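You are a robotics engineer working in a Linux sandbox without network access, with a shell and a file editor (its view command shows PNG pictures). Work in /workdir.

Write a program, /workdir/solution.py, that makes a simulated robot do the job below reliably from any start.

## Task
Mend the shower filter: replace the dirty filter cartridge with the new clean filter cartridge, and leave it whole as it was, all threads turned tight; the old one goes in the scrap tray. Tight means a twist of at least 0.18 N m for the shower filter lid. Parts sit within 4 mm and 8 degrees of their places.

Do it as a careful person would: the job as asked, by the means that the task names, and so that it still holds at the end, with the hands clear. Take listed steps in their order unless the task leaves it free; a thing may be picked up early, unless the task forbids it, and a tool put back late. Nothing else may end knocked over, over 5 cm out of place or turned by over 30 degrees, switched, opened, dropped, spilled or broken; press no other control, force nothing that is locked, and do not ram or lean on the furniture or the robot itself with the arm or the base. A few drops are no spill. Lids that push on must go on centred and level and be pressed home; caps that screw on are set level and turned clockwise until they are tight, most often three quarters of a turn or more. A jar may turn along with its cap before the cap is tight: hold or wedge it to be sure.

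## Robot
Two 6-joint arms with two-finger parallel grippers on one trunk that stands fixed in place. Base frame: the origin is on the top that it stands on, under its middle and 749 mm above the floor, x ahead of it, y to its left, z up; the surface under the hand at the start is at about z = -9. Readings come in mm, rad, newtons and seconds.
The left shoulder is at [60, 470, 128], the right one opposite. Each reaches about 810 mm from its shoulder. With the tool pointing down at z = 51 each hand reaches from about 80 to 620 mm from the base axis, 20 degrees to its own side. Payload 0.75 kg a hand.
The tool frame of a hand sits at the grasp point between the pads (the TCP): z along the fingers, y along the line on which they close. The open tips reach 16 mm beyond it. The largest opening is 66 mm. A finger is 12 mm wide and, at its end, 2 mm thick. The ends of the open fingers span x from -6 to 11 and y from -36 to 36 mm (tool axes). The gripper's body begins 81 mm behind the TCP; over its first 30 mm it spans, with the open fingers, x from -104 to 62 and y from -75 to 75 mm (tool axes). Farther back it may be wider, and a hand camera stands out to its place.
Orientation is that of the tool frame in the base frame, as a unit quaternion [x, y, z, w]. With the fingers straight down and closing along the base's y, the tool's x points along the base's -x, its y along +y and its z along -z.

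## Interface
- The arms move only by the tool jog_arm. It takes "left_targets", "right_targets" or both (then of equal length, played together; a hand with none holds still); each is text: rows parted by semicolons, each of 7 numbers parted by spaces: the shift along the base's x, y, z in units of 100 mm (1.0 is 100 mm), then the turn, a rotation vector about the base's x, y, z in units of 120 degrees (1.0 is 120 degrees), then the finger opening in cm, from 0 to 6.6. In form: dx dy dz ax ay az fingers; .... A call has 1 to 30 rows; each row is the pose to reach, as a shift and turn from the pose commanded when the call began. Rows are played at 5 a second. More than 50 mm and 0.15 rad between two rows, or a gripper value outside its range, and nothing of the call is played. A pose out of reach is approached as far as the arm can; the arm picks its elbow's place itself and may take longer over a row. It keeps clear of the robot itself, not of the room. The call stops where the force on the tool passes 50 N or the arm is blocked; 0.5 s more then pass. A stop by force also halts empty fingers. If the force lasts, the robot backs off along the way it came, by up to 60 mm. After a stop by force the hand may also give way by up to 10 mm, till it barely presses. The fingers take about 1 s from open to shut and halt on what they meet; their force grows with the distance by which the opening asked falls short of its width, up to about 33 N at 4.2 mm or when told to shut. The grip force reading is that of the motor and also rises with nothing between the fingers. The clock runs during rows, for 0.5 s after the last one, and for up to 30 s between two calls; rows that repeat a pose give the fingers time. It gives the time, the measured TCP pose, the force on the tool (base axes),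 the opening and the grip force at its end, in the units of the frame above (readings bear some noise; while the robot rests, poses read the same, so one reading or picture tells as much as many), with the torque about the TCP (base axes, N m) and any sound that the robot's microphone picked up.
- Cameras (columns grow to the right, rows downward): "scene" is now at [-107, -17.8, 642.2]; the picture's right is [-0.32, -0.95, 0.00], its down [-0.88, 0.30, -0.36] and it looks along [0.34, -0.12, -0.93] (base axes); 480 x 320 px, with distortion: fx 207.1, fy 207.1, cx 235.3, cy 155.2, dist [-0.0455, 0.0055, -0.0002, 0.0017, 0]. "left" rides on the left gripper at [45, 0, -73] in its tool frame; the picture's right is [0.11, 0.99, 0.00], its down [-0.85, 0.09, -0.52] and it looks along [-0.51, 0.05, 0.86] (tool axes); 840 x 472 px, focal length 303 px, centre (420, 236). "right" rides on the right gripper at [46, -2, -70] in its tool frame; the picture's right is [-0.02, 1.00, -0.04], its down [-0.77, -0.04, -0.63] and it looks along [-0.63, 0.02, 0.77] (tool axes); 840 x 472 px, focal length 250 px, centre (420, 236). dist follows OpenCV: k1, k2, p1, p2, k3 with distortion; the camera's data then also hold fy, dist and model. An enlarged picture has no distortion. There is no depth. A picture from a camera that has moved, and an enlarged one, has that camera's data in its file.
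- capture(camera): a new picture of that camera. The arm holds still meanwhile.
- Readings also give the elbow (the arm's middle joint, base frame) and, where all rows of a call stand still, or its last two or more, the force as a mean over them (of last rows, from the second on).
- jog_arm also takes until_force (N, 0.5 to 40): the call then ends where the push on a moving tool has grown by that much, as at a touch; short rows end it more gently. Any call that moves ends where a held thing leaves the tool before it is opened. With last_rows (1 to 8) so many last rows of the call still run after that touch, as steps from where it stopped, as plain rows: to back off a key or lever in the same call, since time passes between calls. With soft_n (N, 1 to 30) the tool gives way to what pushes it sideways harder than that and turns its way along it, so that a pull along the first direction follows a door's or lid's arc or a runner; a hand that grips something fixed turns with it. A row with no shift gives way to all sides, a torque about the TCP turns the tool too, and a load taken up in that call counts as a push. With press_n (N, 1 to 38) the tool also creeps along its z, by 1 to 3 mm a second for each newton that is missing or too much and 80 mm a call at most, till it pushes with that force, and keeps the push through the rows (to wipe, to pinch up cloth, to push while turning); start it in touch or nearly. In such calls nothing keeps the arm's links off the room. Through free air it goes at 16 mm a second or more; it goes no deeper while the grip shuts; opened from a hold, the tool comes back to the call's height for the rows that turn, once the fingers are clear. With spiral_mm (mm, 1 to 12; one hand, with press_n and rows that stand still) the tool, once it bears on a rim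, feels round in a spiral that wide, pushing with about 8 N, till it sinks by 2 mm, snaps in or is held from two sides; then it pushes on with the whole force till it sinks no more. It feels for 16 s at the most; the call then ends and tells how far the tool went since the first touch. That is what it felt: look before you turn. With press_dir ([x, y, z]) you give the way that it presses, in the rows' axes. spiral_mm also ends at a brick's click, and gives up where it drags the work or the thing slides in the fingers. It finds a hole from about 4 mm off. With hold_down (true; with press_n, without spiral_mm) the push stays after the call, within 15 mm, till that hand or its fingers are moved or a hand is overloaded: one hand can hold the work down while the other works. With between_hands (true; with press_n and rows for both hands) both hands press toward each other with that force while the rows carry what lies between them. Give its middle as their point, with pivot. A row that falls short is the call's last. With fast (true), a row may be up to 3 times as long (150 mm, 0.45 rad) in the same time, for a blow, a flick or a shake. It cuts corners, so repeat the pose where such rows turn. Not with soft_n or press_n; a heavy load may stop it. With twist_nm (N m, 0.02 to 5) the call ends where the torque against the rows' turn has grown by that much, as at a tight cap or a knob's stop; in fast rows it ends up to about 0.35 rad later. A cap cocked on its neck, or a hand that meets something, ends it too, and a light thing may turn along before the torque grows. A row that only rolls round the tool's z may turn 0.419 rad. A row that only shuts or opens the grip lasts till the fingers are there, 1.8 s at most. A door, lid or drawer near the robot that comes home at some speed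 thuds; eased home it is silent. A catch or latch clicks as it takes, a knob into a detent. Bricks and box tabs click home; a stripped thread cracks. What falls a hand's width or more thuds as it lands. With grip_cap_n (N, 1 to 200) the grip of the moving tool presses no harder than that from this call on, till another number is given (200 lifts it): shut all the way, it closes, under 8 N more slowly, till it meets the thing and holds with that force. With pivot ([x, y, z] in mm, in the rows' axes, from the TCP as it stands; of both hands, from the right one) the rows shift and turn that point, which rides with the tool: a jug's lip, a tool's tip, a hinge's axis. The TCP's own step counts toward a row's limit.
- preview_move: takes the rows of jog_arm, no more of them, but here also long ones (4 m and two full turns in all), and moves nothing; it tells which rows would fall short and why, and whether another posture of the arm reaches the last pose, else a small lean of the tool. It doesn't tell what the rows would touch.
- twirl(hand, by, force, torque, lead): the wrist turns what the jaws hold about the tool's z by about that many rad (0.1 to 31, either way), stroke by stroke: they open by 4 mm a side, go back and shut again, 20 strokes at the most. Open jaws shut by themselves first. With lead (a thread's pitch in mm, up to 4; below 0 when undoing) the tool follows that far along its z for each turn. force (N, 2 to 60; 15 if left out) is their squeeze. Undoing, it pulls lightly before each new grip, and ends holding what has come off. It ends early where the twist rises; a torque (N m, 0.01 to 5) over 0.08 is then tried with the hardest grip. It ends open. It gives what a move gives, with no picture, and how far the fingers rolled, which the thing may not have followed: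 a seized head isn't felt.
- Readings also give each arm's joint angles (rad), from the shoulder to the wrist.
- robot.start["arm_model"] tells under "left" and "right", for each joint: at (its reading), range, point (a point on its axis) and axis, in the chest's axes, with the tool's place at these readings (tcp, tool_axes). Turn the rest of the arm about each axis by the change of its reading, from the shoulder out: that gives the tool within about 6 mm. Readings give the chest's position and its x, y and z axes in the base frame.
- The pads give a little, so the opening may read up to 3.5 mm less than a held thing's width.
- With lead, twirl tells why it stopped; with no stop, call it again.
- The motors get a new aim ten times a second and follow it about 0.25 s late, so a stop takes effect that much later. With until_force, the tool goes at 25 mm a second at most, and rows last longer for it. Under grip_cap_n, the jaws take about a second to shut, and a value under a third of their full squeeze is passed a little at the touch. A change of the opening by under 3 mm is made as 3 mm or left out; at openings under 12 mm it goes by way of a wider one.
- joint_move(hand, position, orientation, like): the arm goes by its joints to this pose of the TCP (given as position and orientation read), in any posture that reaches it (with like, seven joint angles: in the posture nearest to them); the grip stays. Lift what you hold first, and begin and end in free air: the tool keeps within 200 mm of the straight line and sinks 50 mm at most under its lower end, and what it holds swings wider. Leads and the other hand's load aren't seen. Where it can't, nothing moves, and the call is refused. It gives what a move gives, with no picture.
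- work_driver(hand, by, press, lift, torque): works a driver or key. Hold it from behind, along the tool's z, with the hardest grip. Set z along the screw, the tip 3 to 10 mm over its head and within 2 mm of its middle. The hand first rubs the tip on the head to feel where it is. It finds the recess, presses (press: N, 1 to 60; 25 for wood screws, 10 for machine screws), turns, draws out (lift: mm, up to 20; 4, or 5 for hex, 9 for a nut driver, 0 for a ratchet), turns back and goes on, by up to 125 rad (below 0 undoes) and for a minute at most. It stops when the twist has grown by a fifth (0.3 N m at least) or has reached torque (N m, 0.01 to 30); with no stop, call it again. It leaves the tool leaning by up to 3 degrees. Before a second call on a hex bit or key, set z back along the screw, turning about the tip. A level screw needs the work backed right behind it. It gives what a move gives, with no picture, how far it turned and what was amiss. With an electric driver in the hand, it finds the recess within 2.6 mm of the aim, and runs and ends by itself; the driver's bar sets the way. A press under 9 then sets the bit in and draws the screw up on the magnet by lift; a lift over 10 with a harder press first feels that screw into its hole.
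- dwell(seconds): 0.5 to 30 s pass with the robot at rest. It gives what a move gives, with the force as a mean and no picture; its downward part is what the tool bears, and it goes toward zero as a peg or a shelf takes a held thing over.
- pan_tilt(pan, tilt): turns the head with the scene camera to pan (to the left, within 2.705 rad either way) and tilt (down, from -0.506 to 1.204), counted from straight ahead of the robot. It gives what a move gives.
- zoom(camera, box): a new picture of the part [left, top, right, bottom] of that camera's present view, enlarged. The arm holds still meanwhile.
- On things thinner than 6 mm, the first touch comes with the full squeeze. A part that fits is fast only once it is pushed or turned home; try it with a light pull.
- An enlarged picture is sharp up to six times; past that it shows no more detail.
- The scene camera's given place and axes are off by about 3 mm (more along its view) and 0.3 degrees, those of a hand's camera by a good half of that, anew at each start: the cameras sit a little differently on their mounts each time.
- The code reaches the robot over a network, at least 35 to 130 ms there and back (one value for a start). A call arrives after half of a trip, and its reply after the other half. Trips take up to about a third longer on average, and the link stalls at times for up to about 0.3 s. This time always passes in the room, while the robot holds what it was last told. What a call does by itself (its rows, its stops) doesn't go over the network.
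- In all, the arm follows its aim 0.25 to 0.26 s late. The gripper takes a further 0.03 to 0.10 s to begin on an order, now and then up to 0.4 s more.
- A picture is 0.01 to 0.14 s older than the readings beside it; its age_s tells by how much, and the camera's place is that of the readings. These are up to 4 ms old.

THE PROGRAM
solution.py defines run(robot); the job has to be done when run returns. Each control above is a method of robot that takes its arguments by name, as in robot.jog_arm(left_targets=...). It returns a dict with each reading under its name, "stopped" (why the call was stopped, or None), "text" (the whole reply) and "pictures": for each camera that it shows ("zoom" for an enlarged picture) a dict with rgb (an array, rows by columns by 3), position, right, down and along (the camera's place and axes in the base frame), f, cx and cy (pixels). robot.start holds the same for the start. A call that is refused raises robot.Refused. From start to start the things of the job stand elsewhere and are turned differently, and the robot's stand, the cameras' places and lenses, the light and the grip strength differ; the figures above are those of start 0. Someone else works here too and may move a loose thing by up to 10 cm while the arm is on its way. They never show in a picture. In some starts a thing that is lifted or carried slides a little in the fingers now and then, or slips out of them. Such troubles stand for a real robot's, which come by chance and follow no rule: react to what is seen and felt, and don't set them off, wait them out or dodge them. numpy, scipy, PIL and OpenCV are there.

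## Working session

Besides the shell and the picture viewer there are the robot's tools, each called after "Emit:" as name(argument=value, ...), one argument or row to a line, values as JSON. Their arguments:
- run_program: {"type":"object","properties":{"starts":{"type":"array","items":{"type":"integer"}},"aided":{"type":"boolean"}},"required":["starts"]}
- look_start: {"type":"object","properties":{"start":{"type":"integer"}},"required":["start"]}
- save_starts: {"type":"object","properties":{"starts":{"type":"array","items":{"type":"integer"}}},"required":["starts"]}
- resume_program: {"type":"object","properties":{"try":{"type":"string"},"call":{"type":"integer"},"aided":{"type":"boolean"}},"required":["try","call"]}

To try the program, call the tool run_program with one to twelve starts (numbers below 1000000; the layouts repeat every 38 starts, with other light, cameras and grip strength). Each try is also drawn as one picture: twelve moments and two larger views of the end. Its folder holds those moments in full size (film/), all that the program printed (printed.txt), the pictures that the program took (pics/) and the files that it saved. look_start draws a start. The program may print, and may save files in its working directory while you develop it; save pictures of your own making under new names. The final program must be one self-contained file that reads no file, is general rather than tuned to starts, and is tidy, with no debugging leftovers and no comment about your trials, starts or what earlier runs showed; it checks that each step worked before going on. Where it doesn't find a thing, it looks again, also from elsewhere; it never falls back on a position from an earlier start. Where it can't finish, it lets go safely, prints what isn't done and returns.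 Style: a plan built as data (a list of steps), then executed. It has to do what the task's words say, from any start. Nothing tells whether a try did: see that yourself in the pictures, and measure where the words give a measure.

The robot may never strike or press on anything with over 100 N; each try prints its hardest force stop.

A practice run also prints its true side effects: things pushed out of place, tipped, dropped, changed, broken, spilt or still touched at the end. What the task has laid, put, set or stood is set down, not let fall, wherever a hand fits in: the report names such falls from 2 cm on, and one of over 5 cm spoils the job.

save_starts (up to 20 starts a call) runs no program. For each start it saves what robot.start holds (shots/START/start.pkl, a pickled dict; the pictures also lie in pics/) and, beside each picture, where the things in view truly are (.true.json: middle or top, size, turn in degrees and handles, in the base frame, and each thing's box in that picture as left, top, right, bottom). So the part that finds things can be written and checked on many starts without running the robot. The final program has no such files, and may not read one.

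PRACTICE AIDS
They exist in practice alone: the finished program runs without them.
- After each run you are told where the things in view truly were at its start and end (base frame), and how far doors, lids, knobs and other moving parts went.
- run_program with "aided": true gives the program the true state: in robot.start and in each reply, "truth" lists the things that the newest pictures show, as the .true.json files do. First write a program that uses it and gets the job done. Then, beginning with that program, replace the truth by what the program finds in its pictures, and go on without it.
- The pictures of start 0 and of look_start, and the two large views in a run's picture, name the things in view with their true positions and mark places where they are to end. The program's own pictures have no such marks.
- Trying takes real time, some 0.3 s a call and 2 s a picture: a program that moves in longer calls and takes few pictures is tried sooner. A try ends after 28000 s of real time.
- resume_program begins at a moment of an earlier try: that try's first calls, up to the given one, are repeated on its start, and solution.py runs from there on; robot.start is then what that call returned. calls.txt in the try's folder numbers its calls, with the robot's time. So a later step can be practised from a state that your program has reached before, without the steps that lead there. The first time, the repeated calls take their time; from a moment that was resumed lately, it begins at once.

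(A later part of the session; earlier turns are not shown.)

```bash
cd /workdir && cat src/f_scene.py
```

```text
# --------------------------------------------------------------- the scene

ROBOT_BODY = [Solid.rod((0, 0, -20), (0, 0, 20), 57), Solid.rod((0, 0, 20), (-80, 0, 380), 28),
              *(Solid.box(BASE, (-120, 155), (sign * 365, sign * 575), (-20, 25)) for sign in (-1, 1)),
              *(Solid.rod((60, sign * 470, 25), (60, sign * 470, 165), 85) for sign in (-1, 1))]
CELL = 3.0
MAP = lattice(np.arange(-120, 520, CELL), np.arange(-480, 480, CELL))
WORKSPACE = lattice((-80, 480), (-400, 400))
TRAY_FLOOR, TRAY_RIM = 4.0, 32.0
GOOD_FIT = 0.45


def on_map(layer, points):
    """A layer over MAP, read at these points."""
    cells = (np.asarray(points)[..., 1::-1] - MAP[0, 0, 1::-1]) / CELL
    return sample(layer.astype(np.float32), cells[(None,) * (3 - cells.ndim)]).reshape(cells.shape[:-1])


def biggest_patch(mask, worth=True):
    labels = cv2.connectedComponents(mask.astype(np.uint8))[1]
    return mask & (labels == np.bincount(labels[mask & worth], minlength=1).argmax())


def broad_parts(mask, width):
    disc = cv2.getStructuringElement(cv2.MORPH_ELLIPSE, (int(width / CELL) | 1,) * 2)
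    return cv2.morphologyEx(mask.astype(np.uint8), cv2.MORPH_OPEN, disc) > 0


@dataclass(eq=False)
class Part:
    """A part and its whereabouts: at a site, in the housing, lying, in a hand, or unknown."""
    name: str
    shape: Shape
    fitted: bool = False    # it sits in or on the housing
    raised: float = 0.0     # height of its foot over the table, at scale 1
    site: int = None        # the calibration's site where it stands
    body: Body = None       # how it lies, or how it sits in the tool's frame
    hand: Arm = None

    @property
    def known(self):
        return self.fitted or self.site is not None or self.body is not None


class Scene:
    """What is where, as the cameras show it."""

    def __init__(self, rig):
        self.rig, self.calibration = rig, rig.calibration
        self.housing = Part("filter", CLOSED_FILTER)
        self.lid = Part("lid", LID, True, LID_SEAT)
        self.dirty = Part("dirty cartridge", CARTRIDGE, True, FLOOR_H)
        self.clean = Part("clean cartridge", CARTRIDGE)
        self.parts = (self.housing, self.clean, self.dirty, self.lid)
        self.inland = None      # over MAP: the distance to the end of the free table top
        self.tray = None
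        self.boards = []

    def body(self, part):
        if part.body is not None:
            return part.body.moved(part.hand.pose) if part.hand else part.body
        body = self.calibration.standing(part.shape, self.whole(part).site, part.raised)
        if part.shape is CLOSED_FILTER:
            return replace(body, play=(self.lid.raised - LID_SEAT) * body.scale)
        return body

    def whole(self, part):
        return self.housing if part.fitted else part

    def note(self, part, fitted=False, raised=0.0, site=None, body=None, hand=None):
        """Record a part's new whereabouts."""
        part.fitted, part.raised, part.site, part.body, part.hand = fitted, raised, site, body, hand
        self.housing.shape = (CLOSED_FILTER if self.lid.fitted else
                              OPEN_FILTER if self.clean.fitted or self.dirty.fitted else EMPTY_HOUSING)

    def note_standing(self, part, foot):
        self.note(part, raised=TRAY_FLOOR * self.in_tray(foot), site=self.calibration.new_site(foot))

    def in_tray(self, point, margin=0.0):
        return bool(self.tray and np.all(np.abs(self.tray.pose.inverse().apply(point))[:2]
                                         < self.tray.half[:2] - margin))

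    def ground(self, point):
        """The point of the table or of the tray's floor under this one."""
        return np.r_[point[:2], self.calibration.table + TRAY_FLOOR * self.in_tray(point)]

    def solids(self, but=()):
        """Everything that stands on the table, bar the tray."""
        loose = [part for part in self.parts if part.known and not (part.fitted or part.hand or part in but)]
        return ROBOT_BODY + self.boards + [solid for part in loose for solid in self.body(part).solids()]

    def tray_walls(self):
        if self.tray is None:
            return []
        x, y, z = self.tray.half
        return [Solid.box(self.tray.pose, *spans, (-z, z)) for sign in (-1, 1)
                for spans in (((sign * x, sign * (x - 10)), (-y, y)), ((-x, x), (sign * y, sign * (y - 10))))]

    def view(self, camera, points, margin=0.0, of=None):
        """A new picture that knows what may hide the part it is taken of."""
        view = self.rig.picture(camera, points, margin)
        view.to_camera = self.calibration.camera_pose(view).inverse()
        solids = self.solids(but=(of,)) + (self.tray_walls() if of else [])
        for side, arm in self.rig.arms.items():
            solids += arm.solids()[len(LINK_BOXES):-1] if side == camera else arm.solids()
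        for part in self.parts:
            solids += self.body(part).solids() if part.hand and part is not of else []
        view.blockers = [solid.moved(view.to_camera) for solid in solids]
        return view

    def glance(self, camera, part, body, reach):
        """Look for the part within `reach` mm of this body. Gives the view and the fit, if it is a good one."""
        view = self.view(camera, [body.foot, body.top], body.radius + reach, part)
        fit = view.search(body.moved(view.to_camera), reach)
        return view, fit if fit and fit.quality > GOOD_FIT else None

    def sight(self, camera, part, reach=6.0):
        """Look at a part where it should be, and learn from it; tells whether it is there."""
        part, calibration = self.whole(part), self.calibration
        body = self.body(part)
        view, fit = self.glance(camera, part, body, min(60, reach + 2.5 * calibration.doubt(self.rig.lens(camera), body)))
        if fit is None:
            return False
        if part.body is not None:
            part.body = fit.body.moved(view.to_camera.inverse())
            return True
        sighting = Sighting(camera, view.joints, view.read_pose, fit, part.site, part.raised)
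        if calibration.surprise(sighting) > 5:
            sighting.site = calibration.new_site(body.foot)
            if calibration.surprise(sighting) > 9:
                return False
        part.site = sighting.site
        calibration.add(sighting)
        if part.shape is CLOSED_FILTER and fit.play_sd < 0.7:
            self.lid.raised = LID_SEAT + fit.body.play / fit.body.scale
        return True

    def expect(self, camera, part):
        if not (self.sight(camera, part) or self.sight(camera, part, 20.0)):
            raise Trouble(f"the {part.name} is not where it was")

    def check_grip(self, part):
        """Measure how a held part sits in the fingers."""
        arm, body = part.hand, self.body(part)
        if arm.width < 8:
            self.note(part)
            raise Trouble(f"the {part.name} has left the fingers")
        view = self.view(arm.side, [body.foot, body.top], body.radius + 25, part)
        to_camera = view.to_camera @ arm.pose
        fit = view.refit(part.body, to_camera)
        if fit and fit.quality > GOOD_FIT:
            part.body = fit.body.moved(to_camera.inverse())

    def contrast(self, view, height=0.0):
        """Over MAP: -1 where the bare table shows, 1 where something else does, 0 where nothing shows."""
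        points = view.to_camera.apply(MAP + (self.calibration.table + height) * UP)
        shown = view.shows(points)
        colour = sample(cv2.GaussianBlur(view.rgb, (0, 0), 1.2), view.pixels(points)) + 4
        colour /= colour.sum(2, keepdims=True)
        if self.tray is None:
            table = shown & (np.abs(MAP[..., 0] - 90) < 90) & (np.abs(MAP[..., 1]) < 300)
        else:
            table = shown & (self.inland > 10) & (self.tray.distance(MAP) > 20)
        if table.sum() < 500:
            return np.zeros(shown.shape)
        bare = np.median(colour[table], 0)
        return shown * np.sign(np.linalg.norm(colour - bare, axis=2) - 0.02 - 0.17 * length(bare - 1 / 3))

    def map_table(self, view):
        """Find the table's top, and a board that leans on it."""
        contrast = self.contrast(view)
        bare = biggest_patch(broad_parts(contrast < 0, 15))
        if not bare.any():
            raise Trouble("the table is not in sight")
        hull = cv2.convexHull(np.argwhere(bare.T).astype(np.int32))
        top = cv2.fillConvexPoly(np.zeros(bare.shape, np.uint8), hull, 1) > 0
        covered = broad_parts(contrast > 0, 80)
        labels = cv2.connectedComponents(covered.astype(np.uint8))[1]
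        outlying = covered & np.isin(labels, np.flatnonzero(np.bincount(labels[covered], minlength=1) * CELL ** 2 > 3e4))
        outlying |= covered & np.isin(labels, labels[-1])
        board = biggest_patch(outlying, top)
        self.boards = []
        if broad_parts(board & top, 45).any():
            rim = MAP[board & (cv2.dilate(bare.astype(np.uint8), np.ones((5, 5))) > 0)]
            normals = np.array([heading(angle) for angle in np.radians(np.arange(360))])
            depths = rim @ normals.T - np.percentile(MAP[board][::7] @ normals.T, 2, axis=0)
            best = (np.abs(depths) < 8).sum(0).argmax()
            foot = rim[np.abs(depths[:, best]) < 8]
            frame = Pose(foot.mean(0) + self.calibration.table * UP, about(2, math.radians(best)))
            ends = (foot - frame.p) @ frame.R[:, 1]
            leaning = Pose(frame.p, frame.R @ about(1, math.radians(28)))
            self.boards = [Solid.box(leaning, (-4, 170), (ends.min() - 40, ends.max() + 40), (0, 340))]
            top &= ~board
        self.inland = CELL * cv2.distanceTransform(np.pad(top, 1).astype(np.uint8), cv2.DIST_L2, 5)[1:-1, 1:-1]

    def find_tray(self, view):
        """Lay a rectangle on what is not bare table; tells whether the tray was seen."""
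        signs = np.minimum(self.contrast(view), self.contrast(view, TRAY_RIM - 4)) * (self.inland > 0) - 0.1
        sizes = ([np.round(2 * self.tray.half[:2] / CELL).astype(int)] if self.tray else
                 [(a, b) for a in range(39, 64, 2) for b in range(33, a + 1, 2) if b > 0.7 * a])
        sheet = lattice(*[np.arange(-480, 480, CELL)] * 2)
        best = (-math.inf,)
        for yaw in np.radians(np.arange(0, 180, 4)):
            points = Pose(WORKSPACE.mean((0, 1)), about(2, yaw)).apply(sheet)
            turned = on_map(signs, points)
            for size in sizes:
                sums = cv2.boxFilter(turned, -1, (int(size[1]), int(size[0])), normalize=False)
                if sums.max() > best[0]:
                    best = sums.max(), size, yaw, points.reshape(-1, 3)[sums.argmax()]
        score, size, yaw, middle = best
        if score < (0.3 if self.tray else 0.65) * size[0] * size[1]:
            return False
        level = (self.calibration.table + TRAY_RIM / 2) * UP
        self.tray = Solid(Pose(middle + level, about(2, yaw)), np.r_[np.array(size) * CELL, TRAY_RIM] / 2)
        return True

    def tray_has_moved(self, view):
        """Whether bare table shows where the tray stood."""
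        inside = replace(self.tray, half=self.tray.half + 100 * UP).distance(MAP) < -5
        bare = np.minimum(self.contrast(view), self.contrast(view, TRAY_RIM - 4)) < 0
        return broad_parts(bare & inside, 9).sum() > 0.06 * inside.sum()

    def looks_dirty(self, view, body):
        """Whether a cartridge's pleats are brown."""
        facing = unit(np.cross(body.axis, np.cross(body.axis, body.middle))) * body.radius
        points = np.array([[body.at(height) + turn(swing * body.axis) @ facing for height in range(68, 86, 2)]
                           for swing in (-0.6, -0.3, 0, 0.3, 0.6)])
        red, green, blue = sample(view.rgb, view.pixels(points)).mean((0, 1))
        return red > 1.3 * green and red > 1.6 * blue

    def find(self, camera, part):
        """Search the table for a part, standing or lying; tells whether it was found."""
        self.note(part)
        if part is not self.housing and self.housing.site is not None and self.find_in_housing(camera, part):
            return True
        view = self.view(camera, WORKSPACE, of=part)
        edges, others = view.edge_field(1.0 if camera == "scene" else 2.5), self.solids()
        scales = [self.calibration.scale] if self.calibration.sightings else [0.92, 0.97, 1.03, 1.08]
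        shifts = lattice(*[np.arange(-21, 22, 3)] * 2).reshape(-1, 3) @ view.to_camera.R.T
        cells = MAP[::15, ::15][cv2.dilate(self.inland, np.ones((15, 15)))[::15, ::15] > 0]
        lying = [heading(angle) for angle in np.radians(np.arange(0, 180 if part.shape is CARTRIDGE else 360, 10))]
        for axes in ([UP], lying)[:1 if part is self.housing else 2]:
            found = [view.scan(edges, [Body(part.shape, self.ground(cell) + (1 - axis[2]) * scale * part.shape.radius * UP,
                                            axis, scale).moved(view.to_camera)
                                       for axis in axes for scale in scales], shifts) for cell in cells]
            bodies = [body.moved(view.to_camera.inverse()) for score, body in sorted(found, key=lambda f: -f[0])
                      if score > 0.25]
            bodies = [body for body in bodies if on_map(self.inland, body.middle) > 0
                      and min(solid.distance(body.middle[None])[0] for solid in others) > 8]
            if any(self.confirm(camera, part, body) for body in bodies[:3]):
                return True
        return False

    def confirm(self, camera, part, body):
        """Take a close look at what may be the part, and note it if it is."""
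        view, fit = self.glance(camera, part, body, 8.0)
        if fit is None or fit.quality < 0.45:
            return False
        if part.shape is CARTRIDGE and self.looks_dirty(view, fit.body) != (part is self.dirty):
            return False
        if body.axis[2] < 0.5:
            self.note(part, body=body)
            return True
        self.calibration.x[Calibration.SCALE] = body.scale
        self.note_standing(part, body.foot)
        if not self.sight(camera, part):
            self.note(part)
        return part.known

    def find_in_housing(self, camera, part):
        """Look whether the part sits in or on the housing, and note how."""
        if self.lid.fitted or part.shape is CARTRIDGE and self.housing.shape is not EMPTY_HOUSING:
            return False
        housing = self.body(self.housing)
        seat = FLOOR_H if part.shape is CARTRIDGE else HOUSING_H - 4
        self.note(part, True, seat)
        view, fit = self.glance(camera, self.housing, self.body(self.housing), 8.0)
        self.note(part)
        view.blockers += [solid.moved(view.to_camera) for solid in housing.solids()]
        view.blockers.append(Solid.rod(housing.foot, housing.at(COLLAR_LOW), housing.radius).moved(view.to_camera))
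        upper = view.search(replace(housing, shape=part.shape, foot=housing.at(seat)).moved(view.to_camera), 16)
        if upper is None or upper.quality < GOOD_FIT:
            return False
        if fit and length(view.pixels(fit.body.top) - view.pixels(upper.body.top)) < 2 * view.f / fit.body.top[2]:
            self.note(part, True, (FLOOR_H if part.shape is CARTRIDGE else LID_SEAT) + fit.body.play / housing.scale)
        else:
            self.note(part, body=upper.body.moved(view.to_camera.inverse()))
        return True

    def review(self):
        """Look whether things are where they were, and follow those that are not; tells whether any had moved."""
        view, tray = self.view("scene", WORKSPACE), self.tray
        arms = [solid for arm in self.rig.arms.values() for solid in arm.solids()]
        edges, moved = view.edge_field(1.0), False
        shifts = lattice(*[np.arange(-4, 5, 2)] * 2).reshape(-1, 3) @ view.to_camera.R.T
        for part in self.parts:
            if part.known and not (part.fitted or part.hand):
                view.blockers = [solid.moved(view.to_camera) for solid in arms + self.solids(but=(part,))]
                body = self.body(part).moved(view.to_camera)
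                shown = view.shows(body.outline(ORIGIN)[0]).mean()
                if shown > 0.8 and view.scan(edges, [body], shifts)[0] < 0.3 and not self.sight("scene", part):
                    moved = True
                    self.find("scene", part)
        view.blockers = [solid.moved(view.to_camera) for solid in arms + self.solids()]
        return self.tray_has_moved(view) and self.find_tray(view) and self.tray.pose.gap(tray.pose)[0] > 8 or moved
```

```bash
cd /workdir && cat src/g_plan.py src/h_job.py
```

```text
# ---------------------------------------------------------------- planning

MAST_ROOM = [Solid.rod((0, 0, -20), (0, 0, 45), 64), Solid.rod((0, 0, 45), (0, 0, 110), 54),
             Solid.rod((-8, 0, 105), (-82, 0, 600), 42)]
MARGIN = 6.0            # the least room that a hand keeps at work
STAND_OFF = 45.0        # how far short of a grip the hand stops to look
WIDE_BITE = 23.0        # how much lower the fingers are on the lid's wall than on its nipple


def grip_width(shape):
    return 2 * {CARTRIDGE: CARTRIDGE_R, OPEN_FILTER: NECK_R}.get(shape, NIPPLE_R)


def opening_for(shape):
    return min(WIDE_OPEN, grip_width(shape) + 20)


def grip_on(body, tilt=0.0):
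    """How a body sits in the tool's frame when it is taken at its top, the fingers tilted by so many degrees."""
    bite = {CARTRIDGE: 23 if body.axis[2] > 0.5 else 52, OPEN_FILTER: 41}.get(body.shape, 11) * body.scale
    sin, cos = math.sin(math.radians(tilt)), math.cos(math.radians(tilt))
    axis = np.array([-sin, 0, -cos])
    depth = bite - 10 * cos - 7 * abs(sin)
    return replace(body, foot=PAD - axis * (length(body.top - body.foot) - depth), axis=axis)


def stance(held, body, azimuth):
    """The tool's pose that puts what it holds in the place of this body."""
    axes = tool_axes(azimuth, 90)
    axes = turn_onto(axes @ held.axis, body.axis) @ axes
    return Pose(body.foot - axes @ held.foot, axes)


def side_grip(housing, axes):
    return Pose(housing.foot + max(50 * housing.scale, 49.5) * UP - axes @ (PAD + 2 * UP), axes)


def lid_grip(lid, azimuth, wide=False):
    return stance(grip_on(lid), lid, azimuth).backed(-WIDE_BITE * wide)


@dataclass
class Hold:
    """One hand holds the housing from the side; the other turns the lid from above, between two azimuths,
    by its nipple or, for more twist, with a wide grip on its wall."""
    holder: Arm
    axes: np.ndarray
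    turner: Arm
    least: float
    most: float
    wide: bool = False


@dataclass
class Transfer:
    """How an arm takes a part in order to bring it to a place."""
    arm: Arm
    tilt: float
    azimuth: float
    place: np.ndarray


class Planner:
    """Finds postures and ways that keep clear of the scene."""

    def __init__(self, scene):
        self.scene, self.arms, self.calibration = scene, scene.rig.arms, scene.calibration

    def obstacles(self, but=(), arm=None):
        """What is in the way; if an arm is given, the other arm is among it."""
        solids = MAST_ROOM + self.scene.solids(but) + self.scene.tray_walls()
        return solids + (self.arms[OTHER[arm.side]].solids() if arm else [])

    def clearance(self, solids, obstacles):
        """The room (mm, up to 40) between these solids and the obstacles or the table."""
        points = np.vstack([solid.skin() for solid in solids])
        room = min(40.0, points[:, 2].min() - self.calibration.table + 2)
        low, high = points.min(0), points.max(0)
        for solid in obstacles:
            extent = np.abs(solid.pose.R) @ solid.half + max(room, 0)
            if np.all(solid.pose.p + extent > low) and np.all(solid.pose.p - extent < high):
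                room = min(room, solid.distance(points).min())
        return room

    def room_at(self, arm, pose, opening, obstacles):
        joints = arm.solve(pose)
        return -math.inf if joints is None else self.clearance(arm.solids(joints, opening)[1:], obstacles)

    def route(self, arm, goal, margin=18.0):
        """The postures to pass on a clear and low way to the goal; None if there is none."""
        obstacles, start, end = self.obstacles(arm=arm), arm.joints, arm.solve(goal)
        if end is None:
            return None
        load = [solid for part in self.scene.parts if part.hand is arm for solid in part.body.solids()]

        def room(joints):
            pose = arm.pose_at(joints)
            return self.clearance(arm.solids(joints)[1:] + [solid.moved(pose) for solid in load], obstacles)

        def is_clear(joints):
            here = arm.pose_at(joints).p
            return room(joints) > min(margin, *(spare - 3 + 0.12 * length(here - p) for p, spare in ends))

        def divided(corners, step):
            return [joints for a, b in itertools.pairwise(corners)
                    for joints in np.linspace(a, b, 2 + int(length((b - a) * [2, 2, 2, 1, 1, 0.5]) / step))[1:]]

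        ends = [(arm.pose.p, room(start)), (goal.p, room(end))]
        if ends[1][1] < 0:
            return None
        for vias in self.detours(arm.pose, goal):
            corners = [start, *map(arm.solve, vias), end]
            if all(joints is not None for joints in corners) and all(map(is_clear, corners[1:-1])):
                path = divided(corners, 0.1)
                if all(map(is_clear, path[::4] + path[2::4] + path[1::2])):
                    return divided(corners, 1.5)
        return None

    @staticmethod
    def detours(start, goal):
        """Lists of poses to pass on the way, the short and low ones first."""
        random, ways = np.random.default_rng(0), [(0, [])]
        for spread, rise in itertools.product((0, 0, 40, 40, 80, 80, 150), [8, 12, 25, 50, 80, 120, 160, 220] * 6):
            shifts = np.c_[random.normal(0, spread, (2, 2)), rise * random.uniform(0.6, 1, 2)]
            turned = random.choice([0, 0, 0.5, 1]), random.choice([1, 1, 0.5, 0])
            vias = [Pose(end.p + shift, start.toward(goal, share).R)
                    for end, shift, share in zip((start, goal), shifts, sorted(turned))]
            way = sum(length(b.p - a.p) for a, b in itertools.pairwise([start, *vias, goal]))
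            ways.append((way + 2 * rise, vias))
        return [vias for _, vias in sorted(ways, key=lambda way: way[0])]

    def is_on_housing(self, body):
        housing = self.scene.housing
        return (body.shape in (CARTRIDGE, LID) and housing.known
                and length((body.foot - self.scene.body(housing).foot)[:2]) < 25)

    def headroom(self, body):
        """How far a body has to rise to be clear of what it stands in."""
        rim = self.calibration.table + TRAY_RIM * self.scene.in_tray(body.foot)
        if self.is_on_housing(body):
            rim = self.scene.body(self.scene.housing).at((EMPTY_HOUSING if body.shape is CARTRIDGE else OPEN_FILTER).height)[2]
        return max(0.0, rim + 14 + body.radius * length(body.axis[:2]) - body.foot[2])

    def azimuths(self, arm, part, held, body, also=(), among=None):
        """Yields the azimuths at which the arm, with this grip, can take or leave the part in the place of the body."""
        but = (part, self.scene.housing) if self.is_on_housing(body) else (part,)
        obstacles = self.obstacles(but) + list(also)
        if body.axis[2] < 0.5:
            among = math.atan2(body.axis[1], body.axis[0]) + np.array([0, math.pi])
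        elif among is None:
            among = bearing(arm.side, body.foot) + 0.35 * np.array(sorted(range(-9, 10), key=abs))
        rise = (self.headroom(body) + 8) * UP
        for azimuth in among:
            pose = stance(held, body, azimuth)
            if all(self.room_at(arm, stop, opening_for(body.shape), obstacles) > MARGIN
                   for stop in (pose.shifted(rise), pose, pose.backed(STAND_OFF))) and abs(arm.solve(pose)[4]) > 0.2:
                yield azimuth

    def arrival(self, part, place):
        """An azimuth at which a held part can be stood on the place; or None. The filter is never turned."""
        arm, closing = part.hand, part.hand.pose.R[:, 1]
        among = [math.atan2(-closing[0], closing[1])] if part is self.scene.housing else None
        return next(self.azimuths(arm, part, part.body, replace(part.body, foot=place, axis=UP),
                                  self.arms[OTHER[arm.side]].solids(), among), None)

    def transfer(self, part, places, tilts, start=None, sides=SIDES, keep_free=()):
        """The first way to bring the part to one of the places with a single grip; or None."""
        start, keeps_azimuth = start or self.scene.body(part), part is self.scene.housing

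        @functools.cache
        def takes(side, tilt):
            return list(itertools.islice(self.azimuths(self.arms[side], part, grip_on(start, tilt), start, keep_free),
                                         None if keeps_azimuth else 1))

        sides = sorted(sides, key=lambda side: length(start.foot - SHOULDER[side]))
        for tilt, side, place in itertools.product(tilts, sides, places):
            if takes(side, tilt):
                for azimuth in self.azimuths(self.arms[side], part, grip_on(start, tilt), replace(start, foot=place, axis=UP),
                                             among=takes(side, tilt) if keeps_azimuth else None):
                    return Transfer(self.arms[side], tilt, azimuth if keeps_azimuth else takes(side, tilt)[0], place)
        return None

    def spots(self, part, near, keep_free=(), room=35.0):
        """Free places on the table for the part, the nearest first."""
        points = MAP[::6, ::6].reshape(-1, 3)
        radius = part.shape.radius * self.calibration.scale
        points = points[(on_map(self.scene.inland, points) > radius + room) & (points[:, 0] > 0)]
        points = points + self.calibration.table * UP
        for solid, height in itertools.product([self.scene.tray, *self.obstacles(but=(part,)), *keep_free], (10, 70)):
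            points = points[solid.distance(points + height * UP) > radius + room]
        return sorted(points, key=lambda point: length(point - near))

    def hold(self, housing=None, but=()):
        """The best way to hold the housing and turn its lid; or None."""
        housing = replace(housing or self.scene.body(self.scene.housing), shape=CLOSED_FILTER, play=0.0)
        obstacles, options = self.obstacles(but=(self.scene.housing, *but)), []
        for side, turner in self.arms.items():
            if turner.solve(lid_grip(housing, bearing(side, housing.foot)).backed(65)) is not None:
                holder, postures = self.arms[OTHER[side]], self.lid_postures(turner, housing, obstacles, False)
                for ease, axes, solids in self.side_grips(holder, housing, obstacles)[:4]:
                    least, most = self.sweep(postures, solids)
                    if most - least > 1.7:
                        options.append((ease + 3.3 * (most - least), Hold(holder, axes, turner, least, most)))
        return max(options, key=lambda option: option[0], default=(0, None))[1]

    def widened(self, hold):
        """The same hold with a wide grip on the lid, if there is room for that."""
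        housing = replace(self.scene.body(self.scene.housing), play=0.0)
        postures = self.lid_postures(hold.turner, housing, self.obstacles(but=(self.scene.housing,)), True)
        least, most = self.sweep(postures, hold.holder.solids())
        return replace(hold, least=least, most=most, wide=True) if most - least > 0.5 else hold

    def lid_postures(self, arm, housing, obstacles, wide):
        """For azimuths all round: the arm's solids as it grips the lid, or None where it can't."""
        opening, postures = WIDE_OPEN if wide else opening_for(LID), {}
        for azimuth in bearing(arm.side, housing.foot) + np.linspace(-2.7, 2.7, 19):
            pose = lid_grip(housing, azimuth, wide)
            fits = self.room_at(arm, pose, opening, obstacles) > MARGIN
            postures[azimuth] = arm.solids(arm.solve(pose), opening)[1:] if fits else None
        return postures

    def sweep(self, postures, holder):
        """The ends of the longest run of azimuths that keep clear of the holding arm's solids."""
        def is_clear(azimuth):
            return postures[azimuth] is not None and self.clearance(postures[azimuth], holder) > MARGIN

        run = max((list(run) for clear, run in itertools.groupby(postures, is_clear) if clear), key=len, default=[0])
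        return run[0], run[-1]

    def side_grips(self, arm, housing, obstacles):
        """Ways to take the housing from the side, the easiest first: (ease, tool axes, the arm's solids)."""
        grips = []
        for swing in np.arange(-1.35, 1.4, 0.15):
            axes = tool_axes(bearing(arm.side, housing.foot) + swing, 14)
            pose = side_grip(housing, axes)
            stops = [pose, pose.backed(STAND_OFF), pose.backed(STAND_OFF).shifted(30 * UP)]
            path = [arm.solve(stop) for stop in stops]
            if any(joints is None or abs(joints[4]) < 0.2 or abs(joints[3] - path[0][3]) > 1 for joints in path):
                continue
            if min(self.room_at(arm, stop, WIDE_OPEN, obstacles) for stop in stops) > MARGIN:
                points = np.vstack([solid.skin() for joints in path[:2] for solid in arm.solids(joints, WIDE_OPEN)[3:]])
                room = min(solid.distance(points).min() for solid in obstacles)
                grips.append((0.5 * min(room, 25) + 10 - 4 * abs(swing), axes, arm.solids(path[0], WIDE_OPEN)))
        return sorted(grips, key=lambda grip: -grip[0])


# ----------------------------------------------------------------- handling

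TILTS = (0, 15, 30, 45)                     # of the fingers against a standing part, in degrees
LYING_TILTS = (-50, -60, -40, -70, 60, 70)


class Handler:
    """Moves the arms about, and parts from place to place."""

    def __init__(self, robot):
        self.rig = Rig(robot)
        self.arms, self.calibration = self.rig.arms, self.rig.calibration
        self.scene = Scene(self.rig)
        self.planner = Planner(self.scene)
        self.at_work = []       # the arms whose fingers are round a part

    # -- moving

    def travel(self, arm, goal, margin=18.0):
        path = self.planner.route(arm, goal, margin) or self.planner.route(arm, goal, margin / 2)
        if path is None:
            raise Trouble(f"the {arm.side} arm has no clear way")
        for joints in path:
            arm.glide(joints)

    @staticmethod
    def rest_pose(arm):
        return Pose(SHOULDER[arm.side] + [210, 0, 150], tool_axes(0, 90))

    def park(self, arm):
        self.withdraw(arm)
        if arm.pose.gap(self.rest_pose(arm))[0] > 40:
            self.travel(arm, self.rest_pose(arm))

    def release(self, arm):
        if arm.opening == 0:
            arm.fingers(float(np.clip(arm.width + 20, opening_for(LID), WIDE_OPEN)))

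    def withdraw(self, arm, distance=STAND_OFF):
        """Ease off, open the fingers and draw them back."""
        if arm in self.at_work:
            arm.bear()
            self.release(arm)
            self.at_work.remove(arm)
            arm.line(arm.pose.backed(distance), step=8.0)

    # -- looking

    def look_from_all_round(self, sees, what):
        """Call sees(camera) from one viewpoint after another until it succeeds."""
        if sees("scene"):
            return
        for arm, swing in itertools.product(self.arms.values(), (0.5, 1.0)):
            azimuth = -swing * np.sign(SHOULDER[arm.side][1])
            lookout = Pose(SHOULDER[arm.side] + 330 * heading(azimuth) + 130 * UP, tool_axes(azimuth, 75))
            if self.planner.route(arm, lookout):
                self.travel(arm, lookout)
                seen = sees(arm.side)
                self.park(arm)
                if seen or sees("scene"):
                    return
        raise Trouble(f"the {what} is not to be seen")

    def find_missing_parts(self):
        for part in self.scene.parts:
            if not part.known:
                self.look_from_all_round(functools.partial(self.scene.find, part=part), part.name)

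    def make_sure_nothing_moved(self):
        if self.scene.review():
            raise Trouble("something has been moved")

    # -- taking and leaving

    def shut_on(self, arm, width, what):
        arm.fingers(0.0)
        if not -5.5 < arm.width - width * self.calibration.scale < 2.5:
            raise Trouble(f"the fingers did not shut on the {what}")

    def reach_for(self, arm, part, tilt, azimuth):
        """Bring the open fingers round a part's top, looking again on the way."""
        def grip():
            body = self.scene.body(part)
            return stance(grip_on(body, tilt), body, azimuth)

        arm.fingers(opening_for(part.shape))
        self.travel(arm, grip().backed(STAND_OFF))
        self.make_sure_nothing_moved()
        self.scene.expect(arm.side, part)
        arm.settle(grip().backed(STAND_OFF - 15), 1.5, height_within=3.0)
        self.scene.expect(arm.side, part)
        self.at_work.append(arm)
        arm.settle(grip())

    def lift(self, part):
        """Raise a held part clear of what it stands in."""
        arm = part.hand
        arm.line(arm.pose.shifted(self.planner.headroom(self.scene.body(part)) * UP), step=6.0)
        self.scene.check_grip(part)

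    def pick(self, part, transfer):
        arm, other = transfer.arm, self.arms[OTHER[transfer.arm.side]]
        if other not in self.at_work:
            self.park(other)
        self.reach_for(arm, part, transfer.tilt, transfer.azimuth)
        self.shut_on(arm, grip_width(part.shape), part.name)
        body = self.scene.body(part).moved(arm.pose.inverse())
        self.scene.note(part, body=replace(body, foot=body.foot * [1, 0, 1], axis=unit(body.axis * [1, 0, 1])), hand=arm)
        self.lift(part)

    @staticmethod
    def poised(part, foot, azimuth):
        """The tool's pose at which a held part stands upright on this point."""
        return stance(part.body, replace(part.body, foot=foot, axis=UP), azimuth)

    def carry(self, part, place, azimuth=None):
        """Carry a held part to just over a place. Gives the azimuth at which it arrives."""
        azimuth = self.planner.arrival(part, place) if azimuth is None else azimuth
        if azimuth is None:
            raise Trouble(f"the {part.name} cannot be brought there as it is held")
        rise = self.planner.headroom(replace(part.body, foot=place, axis=UP))
        self.travel(part.hand, self.poised(part, place + rise * UP, azimuth))
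        self.scene.check_grip(part)
        self.make_sure_nothing_moved()
        return azimuth

    def lower(self, part, level):
        """Lower a held part as if to a little under this level. Gives how far over the level it comes to rest."""
        part.hand.bear((level - 6 - self.scene.body(part).foot[2]) * UP)
        return self.scene.body(part).foot[2] - level

    def set_down(self, part, place):
        """Stand a held part on the table or in the tray."""
        arm, scene = part.hand, self.scene
        azimuth = self.carry(part, place)
        arm.settle(self.poised(part, place + 8 * UP, azimuth), 1.5, part.body.foot, 3.0)
        if self.lower(part, place[2]) < -3:
            self.lower(part, place[2] - 5)
        scene.check_grip(part)
        body = scene.body(part)
        if body.foot[2] > place[2] + 8 or degrees_between(body.axis, UP) > 8:
            raise Trouble(f"the {part.name} does not stand on its place")
        scene.note_standing(part, body.foot)
        self.withdraw(arm)
        scene.expect(arm.side, part)

    def set_aside(self, part, keep_free=()):
        """Stand a held part on the nearest free spot."""
        for spot in self.planner.spots(part, self.scene.body(part).foot, keep_free):
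            if self.planner.arrival(part, spot) is not None:
                return self.set_down(part, spot)
        raise Trouble(f"there is no free spot for the {part.name}")

    def shift(self, part, places, tilts):
        """Stand a part on the first of the places that an arm can bring it to."""
        transfer = self.planner.transfer(part, places, tilts if self.scene.body(part).axis[2] > 0.5 else LYING_TILTS)
        if transfer is None:
            raise Trouble(f"no arm can move the {part.name}")
        self.pick(part, transfer)
        self.set_down(part, transfer.place)

    def make_ready(self, part, place, tilts, sides=SIDES, keep_free=()):
        """Stand the part up and bring it within reach, if need be. Gives the transfer to the place."""
        def transfer(start):
            return self.planner.transfer(part, [place], tilts, start, sides, keep_free) if start.axis[2] > 0.5 else None

        body = self.scene.body(part)
        if transfer(body) is None:
            spots = (spot for spot in self.planner.spots(part, (body.foot + place) / 2, keep_free)[:150:3]
                     if transfer(replace(body, foot=spot, axis=UP)))
            self.shift(part, list(itertools.islice(spots, 25)), TILTS)
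        found = transfer(self.scene.body(part))
        if found is None:
            raise Trouble(f"the {part.name} is out of reach")
        return found
```

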